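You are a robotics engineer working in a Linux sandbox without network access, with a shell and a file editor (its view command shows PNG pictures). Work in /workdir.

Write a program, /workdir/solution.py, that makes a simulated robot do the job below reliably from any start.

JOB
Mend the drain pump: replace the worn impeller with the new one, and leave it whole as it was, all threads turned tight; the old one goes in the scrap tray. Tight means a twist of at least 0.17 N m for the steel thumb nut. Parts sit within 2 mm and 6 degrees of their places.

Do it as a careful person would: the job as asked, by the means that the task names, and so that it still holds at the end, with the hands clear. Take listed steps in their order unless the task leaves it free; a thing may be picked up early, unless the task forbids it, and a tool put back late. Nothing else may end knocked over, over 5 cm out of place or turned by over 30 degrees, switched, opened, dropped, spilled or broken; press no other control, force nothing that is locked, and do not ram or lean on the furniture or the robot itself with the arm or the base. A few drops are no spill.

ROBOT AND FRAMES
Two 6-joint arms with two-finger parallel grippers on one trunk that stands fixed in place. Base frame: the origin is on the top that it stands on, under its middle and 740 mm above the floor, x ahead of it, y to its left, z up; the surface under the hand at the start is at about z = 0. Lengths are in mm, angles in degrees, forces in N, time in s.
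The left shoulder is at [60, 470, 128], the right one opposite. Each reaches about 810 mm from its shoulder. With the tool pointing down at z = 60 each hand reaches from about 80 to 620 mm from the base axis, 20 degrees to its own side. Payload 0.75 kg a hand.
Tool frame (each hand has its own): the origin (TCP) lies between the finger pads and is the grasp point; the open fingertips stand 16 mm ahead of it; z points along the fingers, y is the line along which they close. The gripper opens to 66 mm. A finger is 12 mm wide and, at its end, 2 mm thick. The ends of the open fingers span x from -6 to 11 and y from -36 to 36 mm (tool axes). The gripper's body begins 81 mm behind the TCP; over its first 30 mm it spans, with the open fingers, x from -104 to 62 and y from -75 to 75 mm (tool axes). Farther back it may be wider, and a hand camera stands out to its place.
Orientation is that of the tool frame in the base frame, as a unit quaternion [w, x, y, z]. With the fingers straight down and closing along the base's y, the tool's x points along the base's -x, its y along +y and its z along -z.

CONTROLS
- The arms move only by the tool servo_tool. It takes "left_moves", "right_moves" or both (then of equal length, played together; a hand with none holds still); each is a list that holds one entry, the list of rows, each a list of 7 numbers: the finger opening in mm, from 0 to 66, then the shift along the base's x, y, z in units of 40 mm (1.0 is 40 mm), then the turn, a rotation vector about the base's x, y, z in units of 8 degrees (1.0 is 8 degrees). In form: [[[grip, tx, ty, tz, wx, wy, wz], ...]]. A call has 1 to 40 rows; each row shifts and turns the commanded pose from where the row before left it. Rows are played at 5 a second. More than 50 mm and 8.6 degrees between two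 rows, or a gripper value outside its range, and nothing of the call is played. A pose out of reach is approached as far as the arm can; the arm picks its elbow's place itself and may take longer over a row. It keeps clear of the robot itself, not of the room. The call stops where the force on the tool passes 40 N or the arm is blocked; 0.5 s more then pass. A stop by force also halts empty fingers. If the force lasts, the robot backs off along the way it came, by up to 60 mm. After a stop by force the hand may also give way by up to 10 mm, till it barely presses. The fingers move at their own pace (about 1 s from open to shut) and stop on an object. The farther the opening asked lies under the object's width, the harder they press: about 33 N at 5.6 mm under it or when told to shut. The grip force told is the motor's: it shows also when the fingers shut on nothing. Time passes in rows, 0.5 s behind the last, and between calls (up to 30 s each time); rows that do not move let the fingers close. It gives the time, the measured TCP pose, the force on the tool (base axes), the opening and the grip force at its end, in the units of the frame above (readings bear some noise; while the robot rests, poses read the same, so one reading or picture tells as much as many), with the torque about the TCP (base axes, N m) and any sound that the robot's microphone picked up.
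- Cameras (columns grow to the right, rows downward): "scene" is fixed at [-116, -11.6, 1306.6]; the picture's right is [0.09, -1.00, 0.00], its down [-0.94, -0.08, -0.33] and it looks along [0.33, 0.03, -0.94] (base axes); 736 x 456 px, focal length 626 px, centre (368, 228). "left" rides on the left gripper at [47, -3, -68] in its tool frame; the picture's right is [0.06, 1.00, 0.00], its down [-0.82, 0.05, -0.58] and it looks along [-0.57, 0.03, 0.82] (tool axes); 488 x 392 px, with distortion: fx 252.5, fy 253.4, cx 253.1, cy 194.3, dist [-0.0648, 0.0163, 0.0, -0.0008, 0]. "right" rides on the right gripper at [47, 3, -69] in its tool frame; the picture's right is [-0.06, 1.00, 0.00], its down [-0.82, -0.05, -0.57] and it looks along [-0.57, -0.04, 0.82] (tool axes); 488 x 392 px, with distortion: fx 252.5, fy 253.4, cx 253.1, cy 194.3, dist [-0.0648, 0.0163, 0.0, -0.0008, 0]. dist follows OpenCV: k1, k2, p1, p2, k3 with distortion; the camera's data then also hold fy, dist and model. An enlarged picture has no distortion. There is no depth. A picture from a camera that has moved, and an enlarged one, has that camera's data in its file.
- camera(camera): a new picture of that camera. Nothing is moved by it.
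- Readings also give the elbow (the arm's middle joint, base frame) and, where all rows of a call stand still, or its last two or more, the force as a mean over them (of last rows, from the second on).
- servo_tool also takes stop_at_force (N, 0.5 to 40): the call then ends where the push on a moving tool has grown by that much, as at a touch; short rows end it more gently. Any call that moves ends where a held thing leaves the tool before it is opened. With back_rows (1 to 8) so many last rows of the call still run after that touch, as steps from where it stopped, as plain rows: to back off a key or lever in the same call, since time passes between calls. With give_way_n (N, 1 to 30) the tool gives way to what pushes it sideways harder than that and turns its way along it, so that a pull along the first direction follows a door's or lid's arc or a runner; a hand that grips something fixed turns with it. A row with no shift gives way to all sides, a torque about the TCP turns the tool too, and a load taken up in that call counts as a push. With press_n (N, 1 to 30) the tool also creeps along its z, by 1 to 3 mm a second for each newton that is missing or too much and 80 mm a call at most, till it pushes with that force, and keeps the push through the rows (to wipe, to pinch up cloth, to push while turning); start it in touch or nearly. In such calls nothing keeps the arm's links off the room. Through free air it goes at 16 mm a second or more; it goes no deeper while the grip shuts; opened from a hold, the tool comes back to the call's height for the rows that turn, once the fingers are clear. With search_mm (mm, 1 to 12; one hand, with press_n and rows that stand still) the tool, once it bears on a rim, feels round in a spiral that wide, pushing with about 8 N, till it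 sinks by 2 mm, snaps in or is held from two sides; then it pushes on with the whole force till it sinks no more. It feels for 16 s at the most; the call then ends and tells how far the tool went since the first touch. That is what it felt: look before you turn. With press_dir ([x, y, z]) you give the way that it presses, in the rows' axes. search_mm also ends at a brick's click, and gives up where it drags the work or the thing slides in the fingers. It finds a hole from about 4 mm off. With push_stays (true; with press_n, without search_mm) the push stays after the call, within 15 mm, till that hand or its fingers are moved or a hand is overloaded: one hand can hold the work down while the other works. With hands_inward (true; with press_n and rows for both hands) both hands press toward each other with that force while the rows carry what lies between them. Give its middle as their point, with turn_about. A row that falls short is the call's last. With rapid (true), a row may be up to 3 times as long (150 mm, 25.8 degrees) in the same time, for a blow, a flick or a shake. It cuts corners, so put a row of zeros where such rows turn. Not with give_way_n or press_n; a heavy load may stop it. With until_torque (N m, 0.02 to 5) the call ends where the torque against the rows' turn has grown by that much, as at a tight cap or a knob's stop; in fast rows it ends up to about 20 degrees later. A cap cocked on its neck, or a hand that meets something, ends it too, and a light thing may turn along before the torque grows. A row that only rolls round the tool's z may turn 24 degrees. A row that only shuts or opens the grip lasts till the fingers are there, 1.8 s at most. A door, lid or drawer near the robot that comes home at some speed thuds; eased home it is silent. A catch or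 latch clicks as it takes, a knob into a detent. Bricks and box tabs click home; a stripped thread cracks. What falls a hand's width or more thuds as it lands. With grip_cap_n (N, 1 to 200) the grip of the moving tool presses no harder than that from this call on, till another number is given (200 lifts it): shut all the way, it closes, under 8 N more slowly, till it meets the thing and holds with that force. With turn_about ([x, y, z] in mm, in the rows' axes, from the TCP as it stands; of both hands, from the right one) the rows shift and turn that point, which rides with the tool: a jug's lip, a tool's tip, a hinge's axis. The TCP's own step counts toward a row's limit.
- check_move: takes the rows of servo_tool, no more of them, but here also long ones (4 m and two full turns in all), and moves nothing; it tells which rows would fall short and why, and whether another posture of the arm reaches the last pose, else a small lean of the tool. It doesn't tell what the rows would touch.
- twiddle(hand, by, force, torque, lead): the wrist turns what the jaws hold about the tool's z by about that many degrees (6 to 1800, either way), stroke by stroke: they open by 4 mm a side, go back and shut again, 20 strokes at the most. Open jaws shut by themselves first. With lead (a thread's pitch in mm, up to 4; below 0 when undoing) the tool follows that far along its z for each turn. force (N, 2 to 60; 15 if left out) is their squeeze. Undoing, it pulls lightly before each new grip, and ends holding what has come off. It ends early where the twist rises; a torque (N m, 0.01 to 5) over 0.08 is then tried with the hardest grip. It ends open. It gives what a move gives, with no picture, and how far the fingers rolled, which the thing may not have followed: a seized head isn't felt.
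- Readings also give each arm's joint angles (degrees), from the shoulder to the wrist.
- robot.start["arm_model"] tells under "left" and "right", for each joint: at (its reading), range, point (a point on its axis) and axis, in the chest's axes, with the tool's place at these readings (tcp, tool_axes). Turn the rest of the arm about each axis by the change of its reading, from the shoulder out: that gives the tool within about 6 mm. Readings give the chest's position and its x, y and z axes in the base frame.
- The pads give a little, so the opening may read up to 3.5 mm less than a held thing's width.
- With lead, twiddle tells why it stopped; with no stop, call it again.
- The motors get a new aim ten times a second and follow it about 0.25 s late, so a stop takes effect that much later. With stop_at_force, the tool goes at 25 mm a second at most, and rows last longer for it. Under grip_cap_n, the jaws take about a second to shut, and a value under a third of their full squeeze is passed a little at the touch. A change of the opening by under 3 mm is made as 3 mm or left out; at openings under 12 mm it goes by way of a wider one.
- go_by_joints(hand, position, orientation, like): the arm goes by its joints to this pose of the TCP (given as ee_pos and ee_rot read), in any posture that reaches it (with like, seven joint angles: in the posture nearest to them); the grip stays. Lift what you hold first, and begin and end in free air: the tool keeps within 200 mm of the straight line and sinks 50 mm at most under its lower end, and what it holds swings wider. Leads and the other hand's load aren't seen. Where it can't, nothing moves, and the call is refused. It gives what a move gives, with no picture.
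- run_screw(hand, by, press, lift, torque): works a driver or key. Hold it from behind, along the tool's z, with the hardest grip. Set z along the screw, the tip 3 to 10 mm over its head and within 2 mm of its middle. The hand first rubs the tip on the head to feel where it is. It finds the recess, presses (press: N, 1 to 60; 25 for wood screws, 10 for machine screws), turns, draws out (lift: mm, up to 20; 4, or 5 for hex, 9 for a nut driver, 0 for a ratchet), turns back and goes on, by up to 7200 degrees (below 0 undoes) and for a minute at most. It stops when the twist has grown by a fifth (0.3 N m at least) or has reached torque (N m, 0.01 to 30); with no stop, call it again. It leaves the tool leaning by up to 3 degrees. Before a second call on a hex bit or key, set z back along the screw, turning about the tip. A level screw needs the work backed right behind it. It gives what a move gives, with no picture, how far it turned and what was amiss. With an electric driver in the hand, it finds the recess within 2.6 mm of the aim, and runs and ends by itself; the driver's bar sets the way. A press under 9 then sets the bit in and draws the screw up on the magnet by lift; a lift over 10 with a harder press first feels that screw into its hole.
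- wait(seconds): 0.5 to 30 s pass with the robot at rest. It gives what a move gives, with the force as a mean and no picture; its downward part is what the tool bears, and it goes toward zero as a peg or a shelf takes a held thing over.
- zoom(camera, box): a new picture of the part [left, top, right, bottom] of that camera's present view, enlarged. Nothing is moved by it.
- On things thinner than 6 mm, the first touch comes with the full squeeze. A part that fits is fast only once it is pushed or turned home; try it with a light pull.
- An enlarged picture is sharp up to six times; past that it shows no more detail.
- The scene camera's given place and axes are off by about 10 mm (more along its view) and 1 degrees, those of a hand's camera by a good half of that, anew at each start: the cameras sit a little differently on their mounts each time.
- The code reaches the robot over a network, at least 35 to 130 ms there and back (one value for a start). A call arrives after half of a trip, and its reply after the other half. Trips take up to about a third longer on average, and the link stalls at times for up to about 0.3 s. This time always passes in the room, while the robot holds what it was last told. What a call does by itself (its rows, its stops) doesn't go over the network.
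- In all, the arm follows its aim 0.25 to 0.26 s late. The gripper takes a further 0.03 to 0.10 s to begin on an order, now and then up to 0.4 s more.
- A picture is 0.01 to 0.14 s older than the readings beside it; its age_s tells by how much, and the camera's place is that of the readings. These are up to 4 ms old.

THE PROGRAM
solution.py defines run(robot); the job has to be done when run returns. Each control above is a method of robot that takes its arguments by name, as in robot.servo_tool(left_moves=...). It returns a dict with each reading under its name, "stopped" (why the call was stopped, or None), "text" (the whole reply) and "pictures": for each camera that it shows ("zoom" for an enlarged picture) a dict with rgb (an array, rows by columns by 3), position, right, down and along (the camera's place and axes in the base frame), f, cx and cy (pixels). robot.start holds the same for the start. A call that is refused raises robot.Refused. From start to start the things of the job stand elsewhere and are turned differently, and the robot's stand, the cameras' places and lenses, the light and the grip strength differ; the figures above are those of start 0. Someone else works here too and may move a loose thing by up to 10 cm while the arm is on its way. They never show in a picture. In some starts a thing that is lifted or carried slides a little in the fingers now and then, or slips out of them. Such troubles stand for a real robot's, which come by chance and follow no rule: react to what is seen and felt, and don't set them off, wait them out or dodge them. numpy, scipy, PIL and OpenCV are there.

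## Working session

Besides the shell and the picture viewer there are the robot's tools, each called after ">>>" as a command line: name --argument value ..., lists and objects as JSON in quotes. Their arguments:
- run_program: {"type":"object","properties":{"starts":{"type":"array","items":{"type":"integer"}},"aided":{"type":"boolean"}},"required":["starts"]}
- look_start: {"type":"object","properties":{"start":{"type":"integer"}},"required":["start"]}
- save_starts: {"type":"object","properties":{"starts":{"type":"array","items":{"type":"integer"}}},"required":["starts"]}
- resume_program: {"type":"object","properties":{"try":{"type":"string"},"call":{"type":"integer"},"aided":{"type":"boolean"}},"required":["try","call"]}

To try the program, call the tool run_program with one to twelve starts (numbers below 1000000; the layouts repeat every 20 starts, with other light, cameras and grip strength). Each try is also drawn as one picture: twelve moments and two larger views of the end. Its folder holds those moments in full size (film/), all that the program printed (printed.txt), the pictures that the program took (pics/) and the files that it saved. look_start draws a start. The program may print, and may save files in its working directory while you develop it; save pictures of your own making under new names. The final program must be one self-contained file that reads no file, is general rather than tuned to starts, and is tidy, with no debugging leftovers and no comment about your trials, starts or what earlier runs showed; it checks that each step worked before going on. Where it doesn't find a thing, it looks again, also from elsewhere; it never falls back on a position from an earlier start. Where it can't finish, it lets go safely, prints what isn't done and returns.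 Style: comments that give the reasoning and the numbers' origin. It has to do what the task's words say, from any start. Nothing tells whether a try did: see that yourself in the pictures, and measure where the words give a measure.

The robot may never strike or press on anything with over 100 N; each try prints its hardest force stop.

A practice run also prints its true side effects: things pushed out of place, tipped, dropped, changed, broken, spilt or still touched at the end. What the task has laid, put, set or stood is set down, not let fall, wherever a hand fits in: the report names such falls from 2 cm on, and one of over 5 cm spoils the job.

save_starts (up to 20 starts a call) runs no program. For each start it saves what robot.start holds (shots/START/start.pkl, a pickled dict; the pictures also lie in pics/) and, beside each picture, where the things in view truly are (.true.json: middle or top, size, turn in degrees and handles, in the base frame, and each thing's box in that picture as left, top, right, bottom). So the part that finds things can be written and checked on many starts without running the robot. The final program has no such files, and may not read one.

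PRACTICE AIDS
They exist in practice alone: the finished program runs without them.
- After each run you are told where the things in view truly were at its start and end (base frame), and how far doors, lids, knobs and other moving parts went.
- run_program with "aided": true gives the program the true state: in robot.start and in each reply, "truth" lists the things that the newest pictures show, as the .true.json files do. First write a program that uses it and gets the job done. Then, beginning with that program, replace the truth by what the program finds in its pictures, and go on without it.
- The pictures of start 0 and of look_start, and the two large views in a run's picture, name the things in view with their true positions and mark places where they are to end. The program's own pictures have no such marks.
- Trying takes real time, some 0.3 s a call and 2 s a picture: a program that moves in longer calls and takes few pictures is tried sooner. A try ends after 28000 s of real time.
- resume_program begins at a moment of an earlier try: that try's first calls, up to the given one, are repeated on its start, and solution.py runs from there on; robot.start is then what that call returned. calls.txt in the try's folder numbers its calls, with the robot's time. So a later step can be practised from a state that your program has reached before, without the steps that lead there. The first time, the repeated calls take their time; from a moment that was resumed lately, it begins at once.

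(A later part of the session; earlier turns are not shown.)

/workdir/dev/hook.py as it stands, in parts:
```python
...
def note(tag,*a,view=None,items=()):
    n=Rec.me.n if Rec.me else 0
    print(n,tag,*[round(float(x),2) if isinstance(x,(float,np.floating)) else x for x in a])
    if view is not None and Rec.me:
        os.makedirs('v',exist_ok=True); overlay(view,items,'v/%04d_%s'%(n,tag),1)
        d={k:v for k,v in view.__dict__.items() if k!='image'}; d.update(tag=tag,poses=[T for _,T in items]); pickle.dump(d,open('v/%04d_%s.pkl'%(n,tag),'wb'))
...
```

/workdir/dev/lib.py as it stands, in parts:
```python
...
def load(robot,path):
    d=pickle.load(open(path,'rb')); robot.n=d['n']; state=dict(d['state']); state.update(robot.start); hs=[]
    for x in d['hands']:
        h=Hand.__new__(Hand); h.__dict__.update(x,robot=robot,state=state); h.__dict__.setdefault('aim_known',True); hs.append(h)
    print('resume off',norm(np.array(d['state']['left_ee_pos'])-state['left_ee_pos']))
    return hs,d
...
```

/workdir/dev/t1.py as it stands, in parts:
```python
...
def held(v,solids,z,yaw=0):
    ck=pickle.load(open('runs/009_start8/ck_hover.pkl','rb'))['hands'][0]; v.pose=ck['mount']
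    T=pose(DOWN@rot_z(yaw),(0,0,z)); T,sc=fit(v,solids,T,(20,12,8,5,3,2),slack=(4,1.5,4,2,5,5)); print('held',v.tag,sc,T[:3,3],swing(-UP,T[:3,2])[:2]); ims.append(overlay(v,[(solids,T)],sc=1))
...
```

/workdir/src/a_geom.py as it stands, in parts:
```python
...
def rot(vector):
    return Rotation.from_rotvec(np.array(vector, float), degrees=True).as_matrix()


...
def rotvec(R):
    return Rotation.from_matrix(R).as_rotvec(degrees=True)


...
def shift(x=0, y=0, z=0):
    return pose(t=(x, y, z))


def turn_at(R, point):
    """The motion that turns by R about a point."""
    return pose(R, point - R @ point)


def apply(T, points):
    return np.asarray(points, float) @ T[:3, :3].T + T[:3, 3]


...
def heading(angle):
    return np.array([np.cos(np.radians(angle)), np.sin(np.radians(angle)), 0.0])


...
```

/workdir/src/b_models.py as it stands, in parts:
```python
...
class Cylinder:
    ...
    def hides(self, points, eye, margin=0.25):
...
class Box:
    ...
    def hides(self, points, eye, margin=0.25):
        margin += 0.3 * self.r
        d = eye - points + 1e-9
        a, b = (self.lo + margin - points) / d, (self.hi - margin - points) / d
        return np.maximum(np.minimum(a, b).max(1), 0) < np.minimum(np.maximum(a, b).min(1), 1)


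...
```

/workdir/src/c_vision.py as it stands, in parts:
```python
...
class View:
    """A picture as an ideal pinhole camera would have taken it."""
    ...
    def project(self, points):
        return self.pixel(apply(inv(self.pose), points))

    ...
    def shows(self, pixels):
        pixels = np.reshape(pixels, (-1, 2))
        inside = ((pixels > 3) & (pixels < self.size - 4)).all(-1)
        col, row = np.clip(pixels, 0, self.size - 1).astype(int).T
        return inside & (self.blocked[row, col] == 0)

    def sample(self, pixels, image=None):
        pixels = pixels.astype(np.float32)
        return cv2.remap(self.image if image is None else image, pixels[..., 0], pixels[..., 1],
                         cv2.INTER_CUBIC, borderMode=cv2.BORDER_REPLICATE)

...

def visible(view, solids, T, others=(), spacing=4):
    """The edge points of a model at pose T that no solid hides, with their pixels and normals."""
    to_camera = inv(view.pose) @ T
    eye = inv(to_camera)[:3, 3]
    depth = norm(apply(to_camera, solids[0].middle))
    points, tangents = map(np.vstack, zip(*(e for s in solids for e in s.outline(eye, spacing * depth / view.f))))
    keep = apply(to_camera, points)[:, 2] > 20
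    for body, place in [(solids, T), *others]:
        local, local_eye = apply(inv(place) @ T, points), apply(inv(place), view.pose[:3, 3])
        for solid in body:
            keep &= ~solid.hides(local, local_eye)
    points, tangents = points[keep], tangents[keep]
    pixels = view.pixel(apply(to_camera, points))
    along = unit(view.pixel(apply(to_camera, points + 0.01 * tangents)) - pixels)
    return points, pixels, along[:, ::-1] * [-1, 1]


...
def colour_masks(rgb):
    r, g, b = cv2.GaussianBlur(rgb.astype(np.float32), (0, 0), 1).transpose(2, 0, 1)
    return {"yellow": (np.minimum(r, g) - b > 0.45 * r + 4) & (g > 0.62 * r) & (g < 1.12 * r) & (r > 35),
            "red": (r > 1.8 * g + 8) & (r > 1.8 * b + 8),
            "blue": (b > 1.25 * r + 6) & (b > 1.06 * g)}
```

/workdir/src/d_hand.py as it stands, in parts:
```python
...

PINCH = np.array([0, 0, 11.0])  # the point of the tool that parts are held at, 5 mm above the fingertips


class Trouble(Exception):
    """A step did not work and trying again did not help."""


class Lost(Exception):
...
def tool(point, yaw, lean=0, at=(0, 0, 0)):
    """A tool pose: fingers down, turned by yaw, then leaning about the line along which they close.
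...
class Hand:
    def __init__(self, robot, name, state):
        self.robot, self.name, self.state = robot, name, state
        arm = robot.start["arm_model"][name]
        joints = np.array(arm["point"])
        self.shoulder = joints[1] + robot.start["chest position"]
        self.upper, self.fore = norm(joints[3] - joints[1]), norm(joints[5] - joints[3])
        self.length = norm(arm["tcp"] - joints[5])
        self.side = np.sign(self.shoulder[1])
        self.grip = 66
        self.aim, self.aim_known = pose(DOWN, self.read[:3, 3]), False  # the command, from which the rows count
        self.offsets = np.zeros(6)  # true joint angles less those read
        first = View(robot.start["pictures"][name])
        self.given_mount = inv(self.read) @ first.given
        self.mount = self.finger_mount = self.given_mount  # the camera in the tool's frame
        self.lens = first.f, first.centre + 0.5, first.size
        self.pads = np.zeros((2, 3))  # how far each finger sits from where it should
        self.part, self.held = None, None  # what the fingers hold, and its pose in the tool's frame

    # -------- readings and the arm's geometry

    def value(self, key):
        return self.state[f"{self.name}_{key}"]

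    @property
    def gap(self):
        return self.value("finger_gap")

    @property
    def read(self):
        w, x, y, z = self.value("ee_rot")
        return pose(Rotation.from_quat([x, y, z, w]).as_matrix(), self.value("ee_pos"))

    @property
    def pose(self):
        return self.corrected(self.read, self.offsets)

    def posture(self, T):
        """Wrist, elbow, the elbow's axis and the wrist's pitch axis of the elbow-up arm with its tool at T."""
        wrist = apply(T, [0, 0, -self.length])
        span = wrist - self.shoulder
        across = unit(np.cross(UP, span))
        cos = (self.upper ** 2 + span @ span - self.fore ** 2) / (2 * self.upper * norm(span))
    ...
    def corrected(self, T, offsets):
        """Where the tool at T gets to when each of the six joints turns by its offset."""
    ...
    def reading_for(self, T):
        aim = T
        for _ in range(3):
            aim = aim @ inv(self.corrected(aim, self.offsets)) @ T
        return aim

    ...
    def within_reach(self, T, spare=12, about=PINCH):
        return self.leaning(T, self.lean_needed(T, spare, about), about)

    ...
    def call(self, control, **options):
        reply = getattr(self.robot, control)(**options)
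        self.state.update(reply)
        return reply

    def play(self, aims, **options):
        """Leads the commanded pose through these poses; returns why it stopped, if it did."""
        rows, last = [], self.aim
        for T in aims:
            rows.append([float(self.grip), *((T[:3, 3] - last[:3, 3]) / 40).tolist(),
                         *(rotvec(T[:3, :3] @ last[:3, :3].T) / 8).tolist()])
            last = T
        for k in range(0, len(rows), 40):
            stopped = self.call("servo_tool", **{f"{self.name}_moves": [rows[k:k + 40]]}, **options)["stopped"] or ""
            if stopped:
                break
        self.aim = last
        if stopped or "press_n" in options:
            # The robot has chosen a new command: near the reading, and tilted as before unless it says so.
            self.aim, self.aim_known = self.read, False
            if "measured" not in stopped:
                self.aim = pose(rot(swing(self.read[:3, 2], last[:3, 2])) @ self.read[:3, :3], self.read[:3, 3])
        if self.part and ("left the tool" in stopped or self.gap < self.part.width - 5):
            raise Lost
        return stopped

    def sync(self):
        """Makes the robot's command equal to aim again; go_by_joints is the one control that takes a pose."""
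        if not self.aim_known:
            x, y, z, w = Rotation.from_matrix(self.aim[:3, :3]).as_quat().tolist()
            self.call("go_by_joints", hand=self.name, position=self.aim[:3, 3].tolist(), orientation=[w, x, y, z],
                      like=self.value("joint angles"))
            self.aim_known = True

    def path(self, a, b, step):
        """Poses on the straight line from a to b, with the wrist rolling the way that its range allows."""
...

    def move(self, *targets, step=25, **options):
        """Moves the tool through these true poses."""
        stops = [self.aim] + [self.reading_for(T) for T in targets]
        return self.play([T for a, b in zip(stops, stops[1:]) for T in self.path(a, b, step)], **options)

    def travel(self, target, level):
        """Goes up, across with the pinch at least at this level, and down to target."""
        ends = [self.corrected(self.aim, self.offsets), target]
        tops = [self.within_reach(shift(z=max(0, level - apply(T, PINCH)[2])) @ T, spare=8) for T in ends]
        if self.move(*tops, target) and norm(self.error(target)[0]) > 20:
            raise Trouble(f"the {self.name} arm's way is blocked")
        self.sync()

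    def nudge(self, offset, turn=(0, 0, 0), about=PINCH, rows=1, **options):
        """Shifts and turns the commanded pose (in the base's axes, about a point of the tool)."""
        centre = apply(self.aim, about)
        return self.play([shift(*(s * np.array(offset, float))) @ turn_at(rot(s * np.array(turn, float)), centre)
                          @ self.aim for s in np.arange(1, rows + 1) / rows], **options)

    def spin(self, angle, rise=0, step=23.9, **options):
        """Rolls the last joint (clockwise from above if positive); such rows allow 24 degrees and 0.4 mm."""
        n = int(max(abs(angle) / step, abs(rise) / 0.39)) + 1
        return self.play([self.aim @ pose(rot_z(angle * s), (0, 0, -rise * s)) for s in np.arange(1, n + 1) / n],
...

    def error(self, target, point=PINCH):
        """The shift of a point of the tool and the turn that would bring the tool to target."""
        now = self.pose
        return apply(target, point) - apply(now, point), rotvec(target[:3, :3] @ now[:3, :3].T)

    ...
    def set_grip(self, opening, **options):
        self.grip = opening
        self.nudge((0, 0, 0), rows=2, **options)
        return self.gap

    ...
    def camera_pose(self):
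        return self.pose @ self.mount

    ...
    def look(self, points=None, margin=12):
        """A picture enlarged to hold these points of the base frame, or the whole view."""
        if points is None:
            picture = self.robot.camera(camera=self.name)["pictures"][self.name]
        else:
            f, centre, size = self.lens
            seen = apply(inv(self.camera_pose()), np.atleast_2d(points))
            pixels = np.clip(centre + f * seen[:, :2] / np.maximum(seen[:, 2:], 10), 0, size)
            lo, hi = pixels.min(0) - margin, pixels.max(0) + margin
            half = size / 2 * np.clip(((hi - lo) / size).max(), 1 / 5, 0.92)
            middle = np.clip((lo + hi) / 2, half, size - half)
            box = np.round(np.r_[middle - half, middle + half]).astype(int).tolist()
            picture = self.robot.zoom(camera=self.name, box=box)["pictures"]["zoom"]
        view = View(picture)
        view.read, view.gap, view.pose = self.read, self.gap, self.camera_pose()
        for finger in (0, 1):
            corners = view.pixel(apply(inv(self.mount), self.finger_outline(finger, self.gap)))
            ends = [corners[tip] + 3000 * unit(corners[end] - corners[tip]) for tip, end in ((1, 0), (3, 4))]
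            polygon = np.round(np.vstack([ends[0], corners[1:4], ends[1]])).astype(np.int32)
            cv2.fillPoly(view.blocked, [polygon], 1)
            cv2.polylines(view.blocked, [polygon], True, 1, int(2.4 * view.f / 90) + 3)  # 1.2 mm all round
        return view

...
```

View /workdir/m1.png

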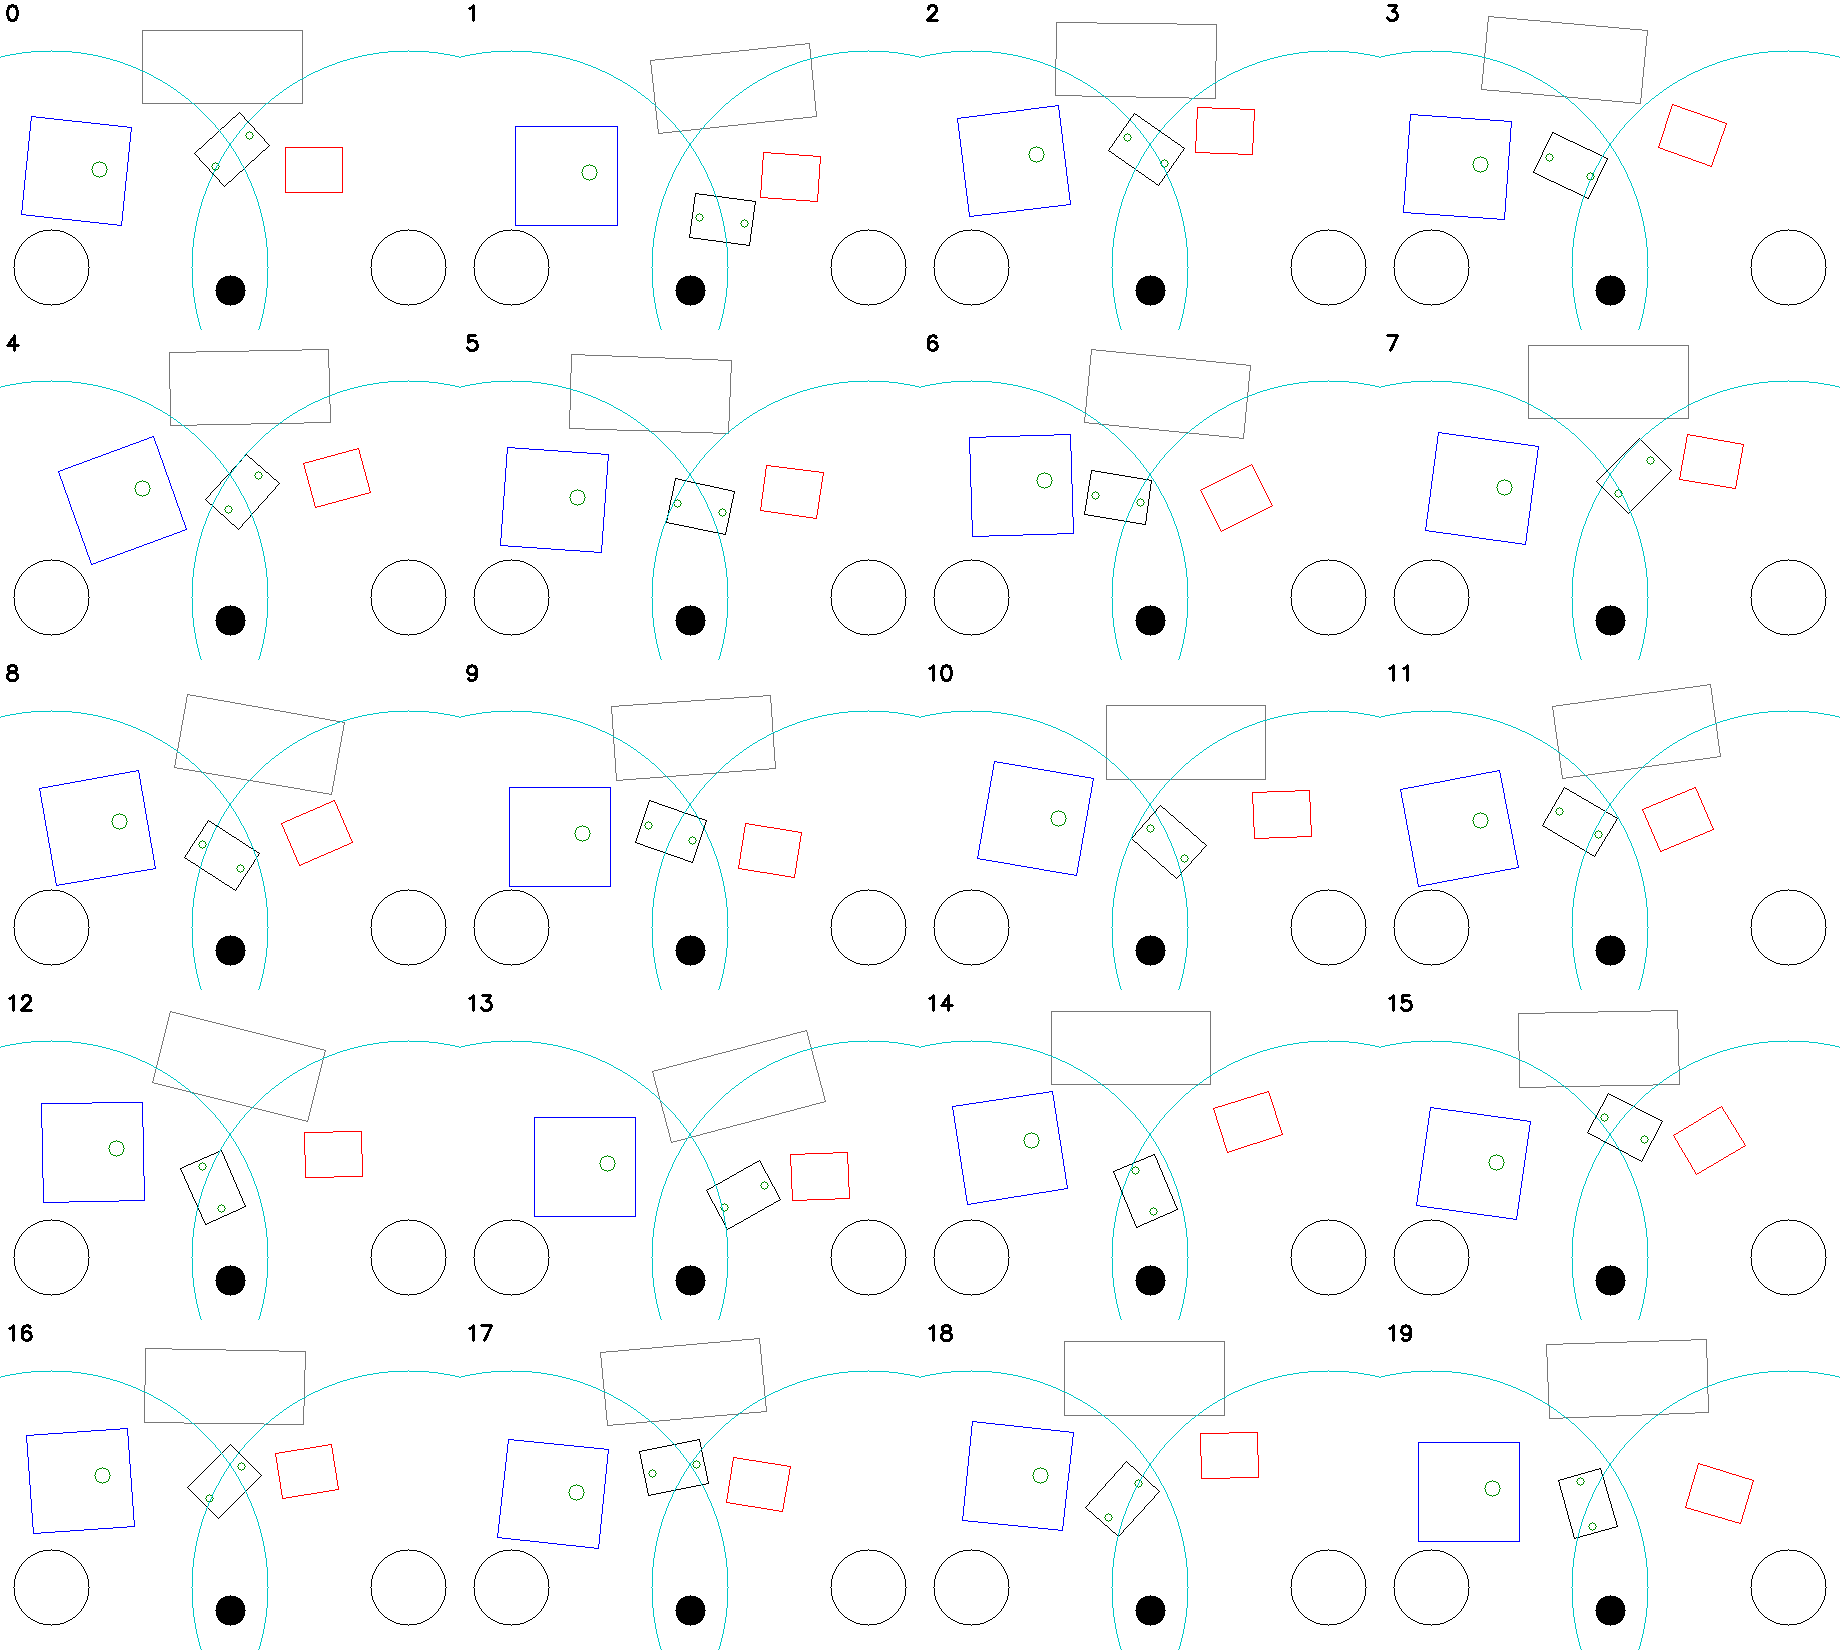

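```bash
cd /workdir && mkdir -p old/src2 && cp src/* old/src2/ && python3 - <<'EOF'
import re
s=open('src/c_vision.py').read()
s=s.replace('''def visible(view,''','''def zoom_box(pixels, size, margin=12):
    """A box of the picture's shape round these pixels, enlarging it five times at the most."""
    pixels = np.clip(pixels, 0, size)
    lo, hi = pixels.min(0) - margin, pixels.max(0) + margin
    half = size / 2 * np.clip(((hi - lo) / size).max(), 1 / 5, 0.92)
    middle = np.clip((lo + hi) / 2, half, size - half)
    return np.round(np.r_[middle - half, middle + half]).astype(int).tolist()


def unhidden(view, points, bodies):
    """Which points no solid of these bodies (each a model and its pose) hides from the camera."""
    keep = apply(inv(view.pose), points)[:, 2] > 20
    for solids, T in bodies:
        local, eye = apply(inv(T), points), apply(inv(T), view.pose[:3, 3])
        for solid in solids:
            keep &= ~solid.hides(local, eye)
    return keep


def visible(view,''',1)
s=s.replace('''    keep = apply(to_camera, points)[:, 2] > 20
    for body, place in [(solids, T), *others]:
        local, local_eye = apply(inv(place) @ T, points), apply(inv(place), view.pose[:3, 3])
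        for solid in body:
            keep &= ~solid.hides(local, local_eye)
''','''    keep = unhidden(view, apply(T, points), [(solids, T), *others])
''')
s=s.replace('''    def sample(self, pixels''','''    def covers(self, mask, points):
        """Which of these points the picture shows inside a mask."""
        pixels = self.project(np.reshape(points, (-1, 3)))
        col, row = np.clip(np.round(pixels), 0, self.size - 1).astype(int).T
        return self.shows(pixels) & mask[row, col]

    def sample(self, pixels''')
s+='''

def best(fits):
    return max(fits, key=lambda result: result[1], default=(None, 0.0))


def blobs(mask, join=1):
    """Middle pixel and area of each patch of a mask, largest first; gaps under join pixels don't count."""
    joined = cv2.morphologyEx(mask.astype(np.uint8), cv2.MORPH_CLOSE, np.ones((join, join), np.uint8))
    _, _, stats, middles = cv2.connectedComponentsWithStats(joined)
    return sorted(zip(middles[1:], stats[1:, cv2.CC_STAT_AREA]), key=lambda blob: -blob[1])


def find_tray(view, near, radius, others=()):
    """The middle of the red scrap tray (150 by 120 mm), or None: its outline is laid over the picture so as
    to hold the most red and the least of anything else."""
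    cell, red = 4, colour_masks(view.rgb)["red"]
    span = np.arange(-radius - 100, radius + 101, cell)
    points = np.array([(near[0] + x, near[1] + y, 28) for x in span for y in span])  # just under its rim
    seen = view.shows(view.project(points)) & unhidden(view, points, others)
    votes = (seen * np.where(view.covers(red, points), 1, -1)).reshape(len(span), -1).astype(np.float32)
    x, y = np.mgrid[-100:101:cell, -100:101:cell]
    found = []
    for c, s, _ in map(heading, range(0, 180, 6)):
        outline = (np.abs(c * x + s * y) < 75) & (np.abs(c * y - s * x) < 60)
        share = cv2.filter2D(votes, -1, outline.astype(np.float32), borderType=cv2.BORDER_CONSTANT) / outline.sum()
        found.append((points[share >= share.max() - 0.005].mean(0) * [1, 1, 0], share.max()))
    middle, share = best(found)
    note("tray", middle, share, view=view)  # DBG
    return middle if share > 0.3 else None
'''
open('src/c_vision.py','w').write(s)

s=open('src/d_hand.py').read()
s=s.replace('''fingertips


class Trouble''','''fingertips
# Points of the gripper's body and camera, as given for the robot.
BODY = np.array([(x, y, z) for x in (-104, -62, -20, 21, 62) for y in (-75, -37, 0, 37, 75) for z in (-81, -111)]
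                + [(x, y, -55) for x in (35, 70) for y in (-20, 20)])


class Trouble''')
s=s.replace('''        self.grip = 66
''','''        self.grip, self.parked = 66, False
        self.droop = 8  # how far under its command the tool comes to rest
''')
s=s.replace('''    @property
    def read(self):''','''    @property
    def force(self):
        return np.array(self.value("ft_force"))

    @property
    def twist(self):
        """The torque (N m) that works against a clockwise turn of the tool."""
        return -float(self.value("ft_torque") @ self.read[:3, 2])

    @property
    def read(self):''')
a=s.index('    def play(self'); b=s.index('    def sync(self')
s=s[:a]+'''    def play(self, aims, grip=None, **options):
        """Sets the grip, then leads the commanded pose through these poses; returns why it stopped, if it did."""
        if grip is not None:
            self.grip, aims = grip, [self.aim, *aims]
        rows, last = [], self.aim
        for T in aims:
            rows.append([float(self.grip), *((T[:3, 3] - last[:3, 3]) / 40).tolist(),
                         *(rotvec(T[:3, :3] @ last[:3, :3].T) / 8).tolist()])
            last = T
        for k in range(0, len(rows), 40):
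            stopped = self.call("servo_tool", **{f"{self.name}_moves": [rows[k:k + 40]]}, **options)["stopped"] or ""
            if stopped:
                break
        self.aim, self.parked = last, False
        if stopped:  # the robot has chosen a new command, somewhere near the reading
            self.aim, self.aim_known = self.read, False
        if self.part and ("left the tool" in stopped or self.gap < self.part.width - 5):
            raise Lost
        return stopped

'''+s[b:]
a=s.index('    def move(self'); b=s.index('    def nudge(self')
s=s[:a]+'''    def move(self, *targets, step=25, **options):
        """Moves the tool through these true poses."""
        stops = [self.aim] + [shift(z=self.droop) @ self.reading_for(T) for T in targets]
        return self.play([T for a, b in zip(stops, stops[1:]) for T in self.path(a, b, step)], **options)

    def travel(self, target, level, **options):
        """Goes up, across with the pinch at least at this level, and down to target."""
        ends = [self.corrected(shift(z=-self.droop) @ self.aim, self.offsets), target]
        tops = [self.within_reach(shift(z=max(0, level - apply(T, PINCH)[2])) @ T, spare=8) for T in ends]
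        if self.move(*tops, target, step=35, **options) and norm(self.error(target)[0]) > 25:
            raise Trouble(f"the {self.name} arm's way is blocked")
        if self.aim_known:
            self.droop = np.clip((self.aim - self.read)[2, 3], 0, 15)
        self.sync()

    def park(self):
        """Goes to its own side, out of the other arm's way and of the fixed camera's view of the work."""
        if not self.parked:
            self.travel(tool(self.shoulder + [300, 0, 120], 0), 200)
            self.parked = True

'''+s[b:]
s=s.replace('''    def error(self, target''','''    def wiggle(self, offset, angle, circle=0):
        """Shifts the command while the held part turns to and fro about its own axis and, with circle, feels
        round on a spiral that wide. Sliding one way takes away most of the friction across it."""
        n = 4 * max(int(np.ceil(angle / 8)), 4 if circle else 1)
        return self.play([shift(*(s * offset + circle * np.sin(np.pi * s) * heading(720 * s))) @ self.aim
                          @ turn_at(rot(self.held[:3, 2] * angle * (1 - 4 * abs((s + 0.25) % 1 - 0.5))), self.held[:3, 3])
                          for s in np.arange(1, n + 1) / n])

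    def error(self, target''')
s=s.replace('''        self.grip = opening
        self.nudge((0, 0, 0), rows=2, **options)
''','''        self.play([self.aim], opening, **options)
''')
a=s.index('            f, centre, size = self.lens'); b=s.index('        view = View(picture)')
s=s[:a]+'''            f, centre, size = self.lens
            seen = apply(inv(self.camera_pose()), points)
            box = zoom_box(centre + f * seen[:, :2] / np.maximum(seen[:, 2:], 10), size, margin)
            picture = self.robot.zoom(camera=self.name, box=box)["pictures"]["zoom"]
'''+s[b:]
open('src/d_hand.py','w').write(s)
EOF
python3 - <<'EOF'
import cv2,numpy as np,pickle
ims=[]
for i in range(0,20):
    rgb=pickle.load(open('/workdir/shots/%d/start.pkl'%i,'rb'))['pictures']['scene']['rgb']
    L=np.log(cv2.GaussianBlur(rgb.astype(np.float32),(0,0),1)+6); ch=L-L.mean(2,keepdims=True)
    ref=np.median(ch[230:340,230:520].reshape(-1,3),0); d=np.linalg.norm(ch-ref,axis=2)
    print(i,ref.round(2),np.linalg.norm(ref).round(2),np.percentile(d[230:340,230:520],[25,50]).round(3),end=' | ')
    if i%2==0:
        o=rgb.copy(); o[d>0.5*np.linalg.norm(ref)]=(255,0,255); ims.append(cv2.resize(o,None,fx=.6,fy=.6,interpolation=cv2.INTER_AREA))
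cv2.imwrite('/workdir/m1.png',np.vstack([np.hstack(ims[k:k+3]) for k in (0,3,6)])[...,::-1])
EOF
```

```text
0 [-0.12  0.11  0.01] 0.17 [0.005 0.008] | 1 [-0.1  0.1 -0. ] 0.15 [0.006 0.012] | 2 [ 0.    0.04 -0.04] 0.05 [0.026 0.051] | 3 [-0.09  0.11 -0.02] 0.14 [0.011 0.022] | 4 [-0.11  0.03  0.02] 0.12 [0.074 0.087] | 5 [-0.05  0.11 -0.05] 0.13 [0.023 0.042] | 6 [-0.04  0.11 -0.07] 0.14 [0.006 0.011] | 7 [-0.09  0.04  0.03] 0.1 [0.064 0.079] | 8 [-0.14  0.11  0.03] 0.18 [0.011 0.022] | 9 [-0.1   0.11 -0.01] 0.14 [0.011 0.024] | 10 [-0.05  0.07 -0.06] 0.11 [0.047 0.066] | 11 [-0.1   0.12 -0.02] 0.16 [0.011 0.022] | 12 [-0.03  0.12 -0.09] 0.15 [0.011 0.022] | 13 [-0.11  0.04  0.01] 0.11 [0.077 0.089] | 14 [-0.09  0.12 -0.03] 0.15 [0.018 0.028] | 15 [-0.08  0.1  -0.02] 0.13 [0.005 0.009] | 16 [-0.11  0.1   0.01] 0.15 [0.012 0.024] | 17 [-0.08  0.1  -0.02] 0.13 [0.008 0.016] | 18 [-0.09  0.11 -0.03] 0.14 [0.028 0.051] | 19 [-0.11  0.11  0.  ] 0.15 [0.013 0.03 ] | 
```

View /workdir/m1.png

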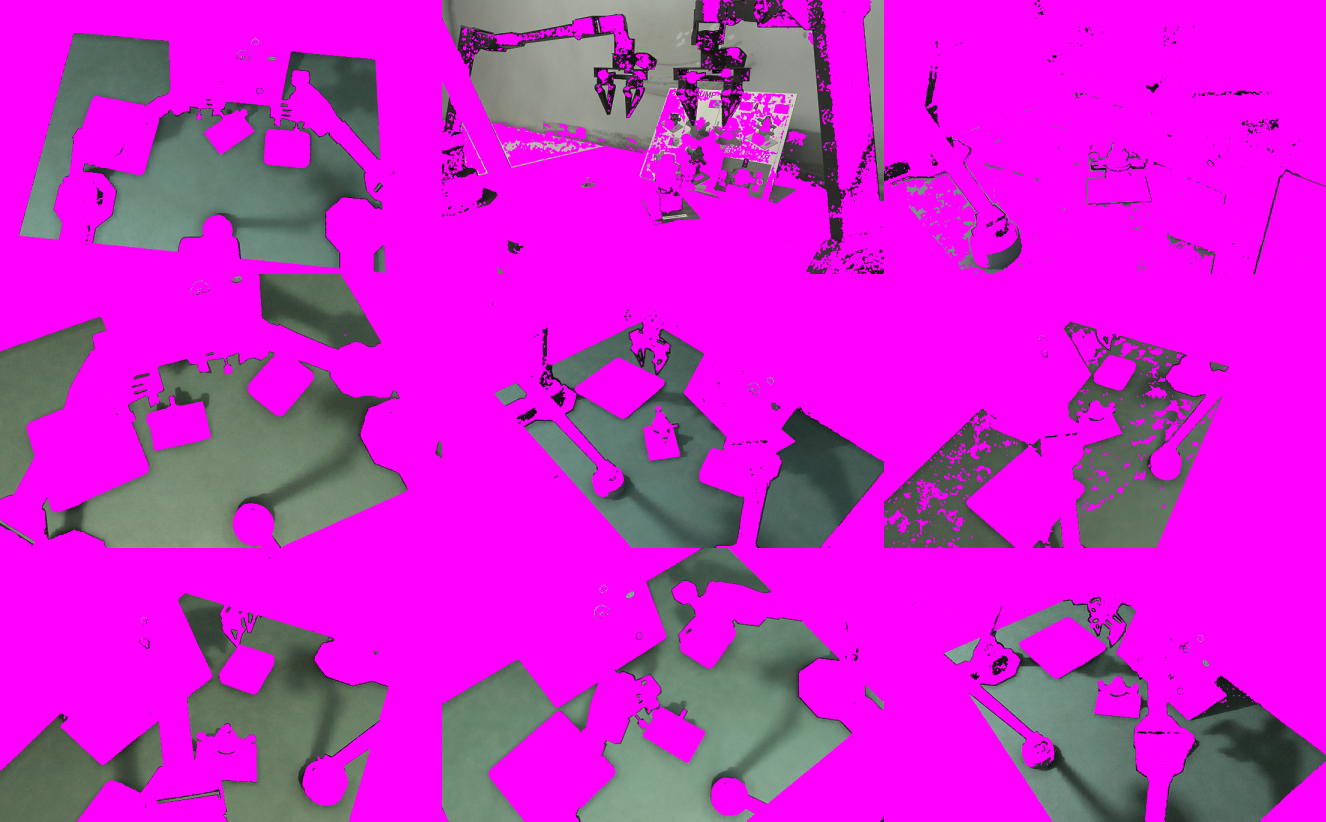

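```bash
cd /workdir && python3 - <<'EOF'
import cv2,numpy as np,pickle
np.set_printoptions(precision=2,suppress=True)
ims=[]
for i in range(0,20):
    p=pickle.load(open('/workdir/shots/%d/start.pkl'%i,'rb'))['pictures']['scene']
    print(i,np.round(p['position']),np.array(p['along']),round(p['f']),p['rgb'].shape[:2],'dist' in p)
    o=cv2.resize(p['rgb'],(368,228),interpolation=cv2.INTER_AREA); cv2.putText(o,str(i),(5,20),0,.7,(255,255,0),2); ims.append(o)
cv2.imwrite('/workdir/m1.png',np.vstack([np.hstack(ims[k:k+4]) for k in range(0,20,4)])[...,::-1])
EOF
```

```text
0 [-116.  -12. 1307.] [ 0.33  0.03 -0.94] 626 (456, 736) False
1 [-152. -536.  819.] [ 0.43  0.57 -0.69] 573 (456, 736) False
2 [-280. -533.  350.] [ 0.75  0.63 -0.21] 626 (456, 736) False
3 [-385. -921. 1307.] [ 0.44  0.57 -0.69] 626 (456, 736) False
4 [-247. -576.  589.] [ 0.61  0.62 -0.5 ] 626 (456, 736) False
5 [-406.  852.  662.] [ 0.59 -0.7  -0.41] 626 (456, 736) False
6 [ 46.  70. 972.] [ 0.27 -0.11 -0.96] 607 (456, 736) False
7 [-222. -601.  535.] [ 0.67  0.61 -0.42] 626 (456, 736) False
8 [-340. -619. 1032.] [ 0.48  0.51 -0.72] 626 (456, 736) False
9 [-350. -872. 1327.] [ 0.4   0.54 -0.74] 626 (456, 736) False
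10 [-161.  725. 1012.] [ 0.32 -0.62 -0.72] 626 (456, 736) False
11 [-514.  909. 1251.] [ 0.48 -0.55 -0.68] 626 (456, 736) False
12 [ 10. 492. 832.] [ 0.33 -0.6  -0.73] 626 (456, 736) False
13 [-558.  812.  874.] [ 0.63 -0.59 -0.5 ] 626 (456, 736) False
14 [  35.  179. 1049.] [ 0.29 -0.21 -0.93] 592 (456, 736) False
15 [-89. -14. 637.] [ 0.47 -0.09 -0.88] 301 (456, 736) False
16 [-180. -652. 1061.] [ 0.39  0.54 -0.75] 626 (456, 736) False
17 [ 59. 753. 445.] [ 0.36 -0.82 -0.45] 626 (456, 736) False
18 [-168.  748. 1046.] [ 0.36 -0.57 -0.73] 626 (456, 736) False
19 [ -272. -1012.  1330.] [ 0.34  0.59 -0.73] 626 (456, 736) False
```

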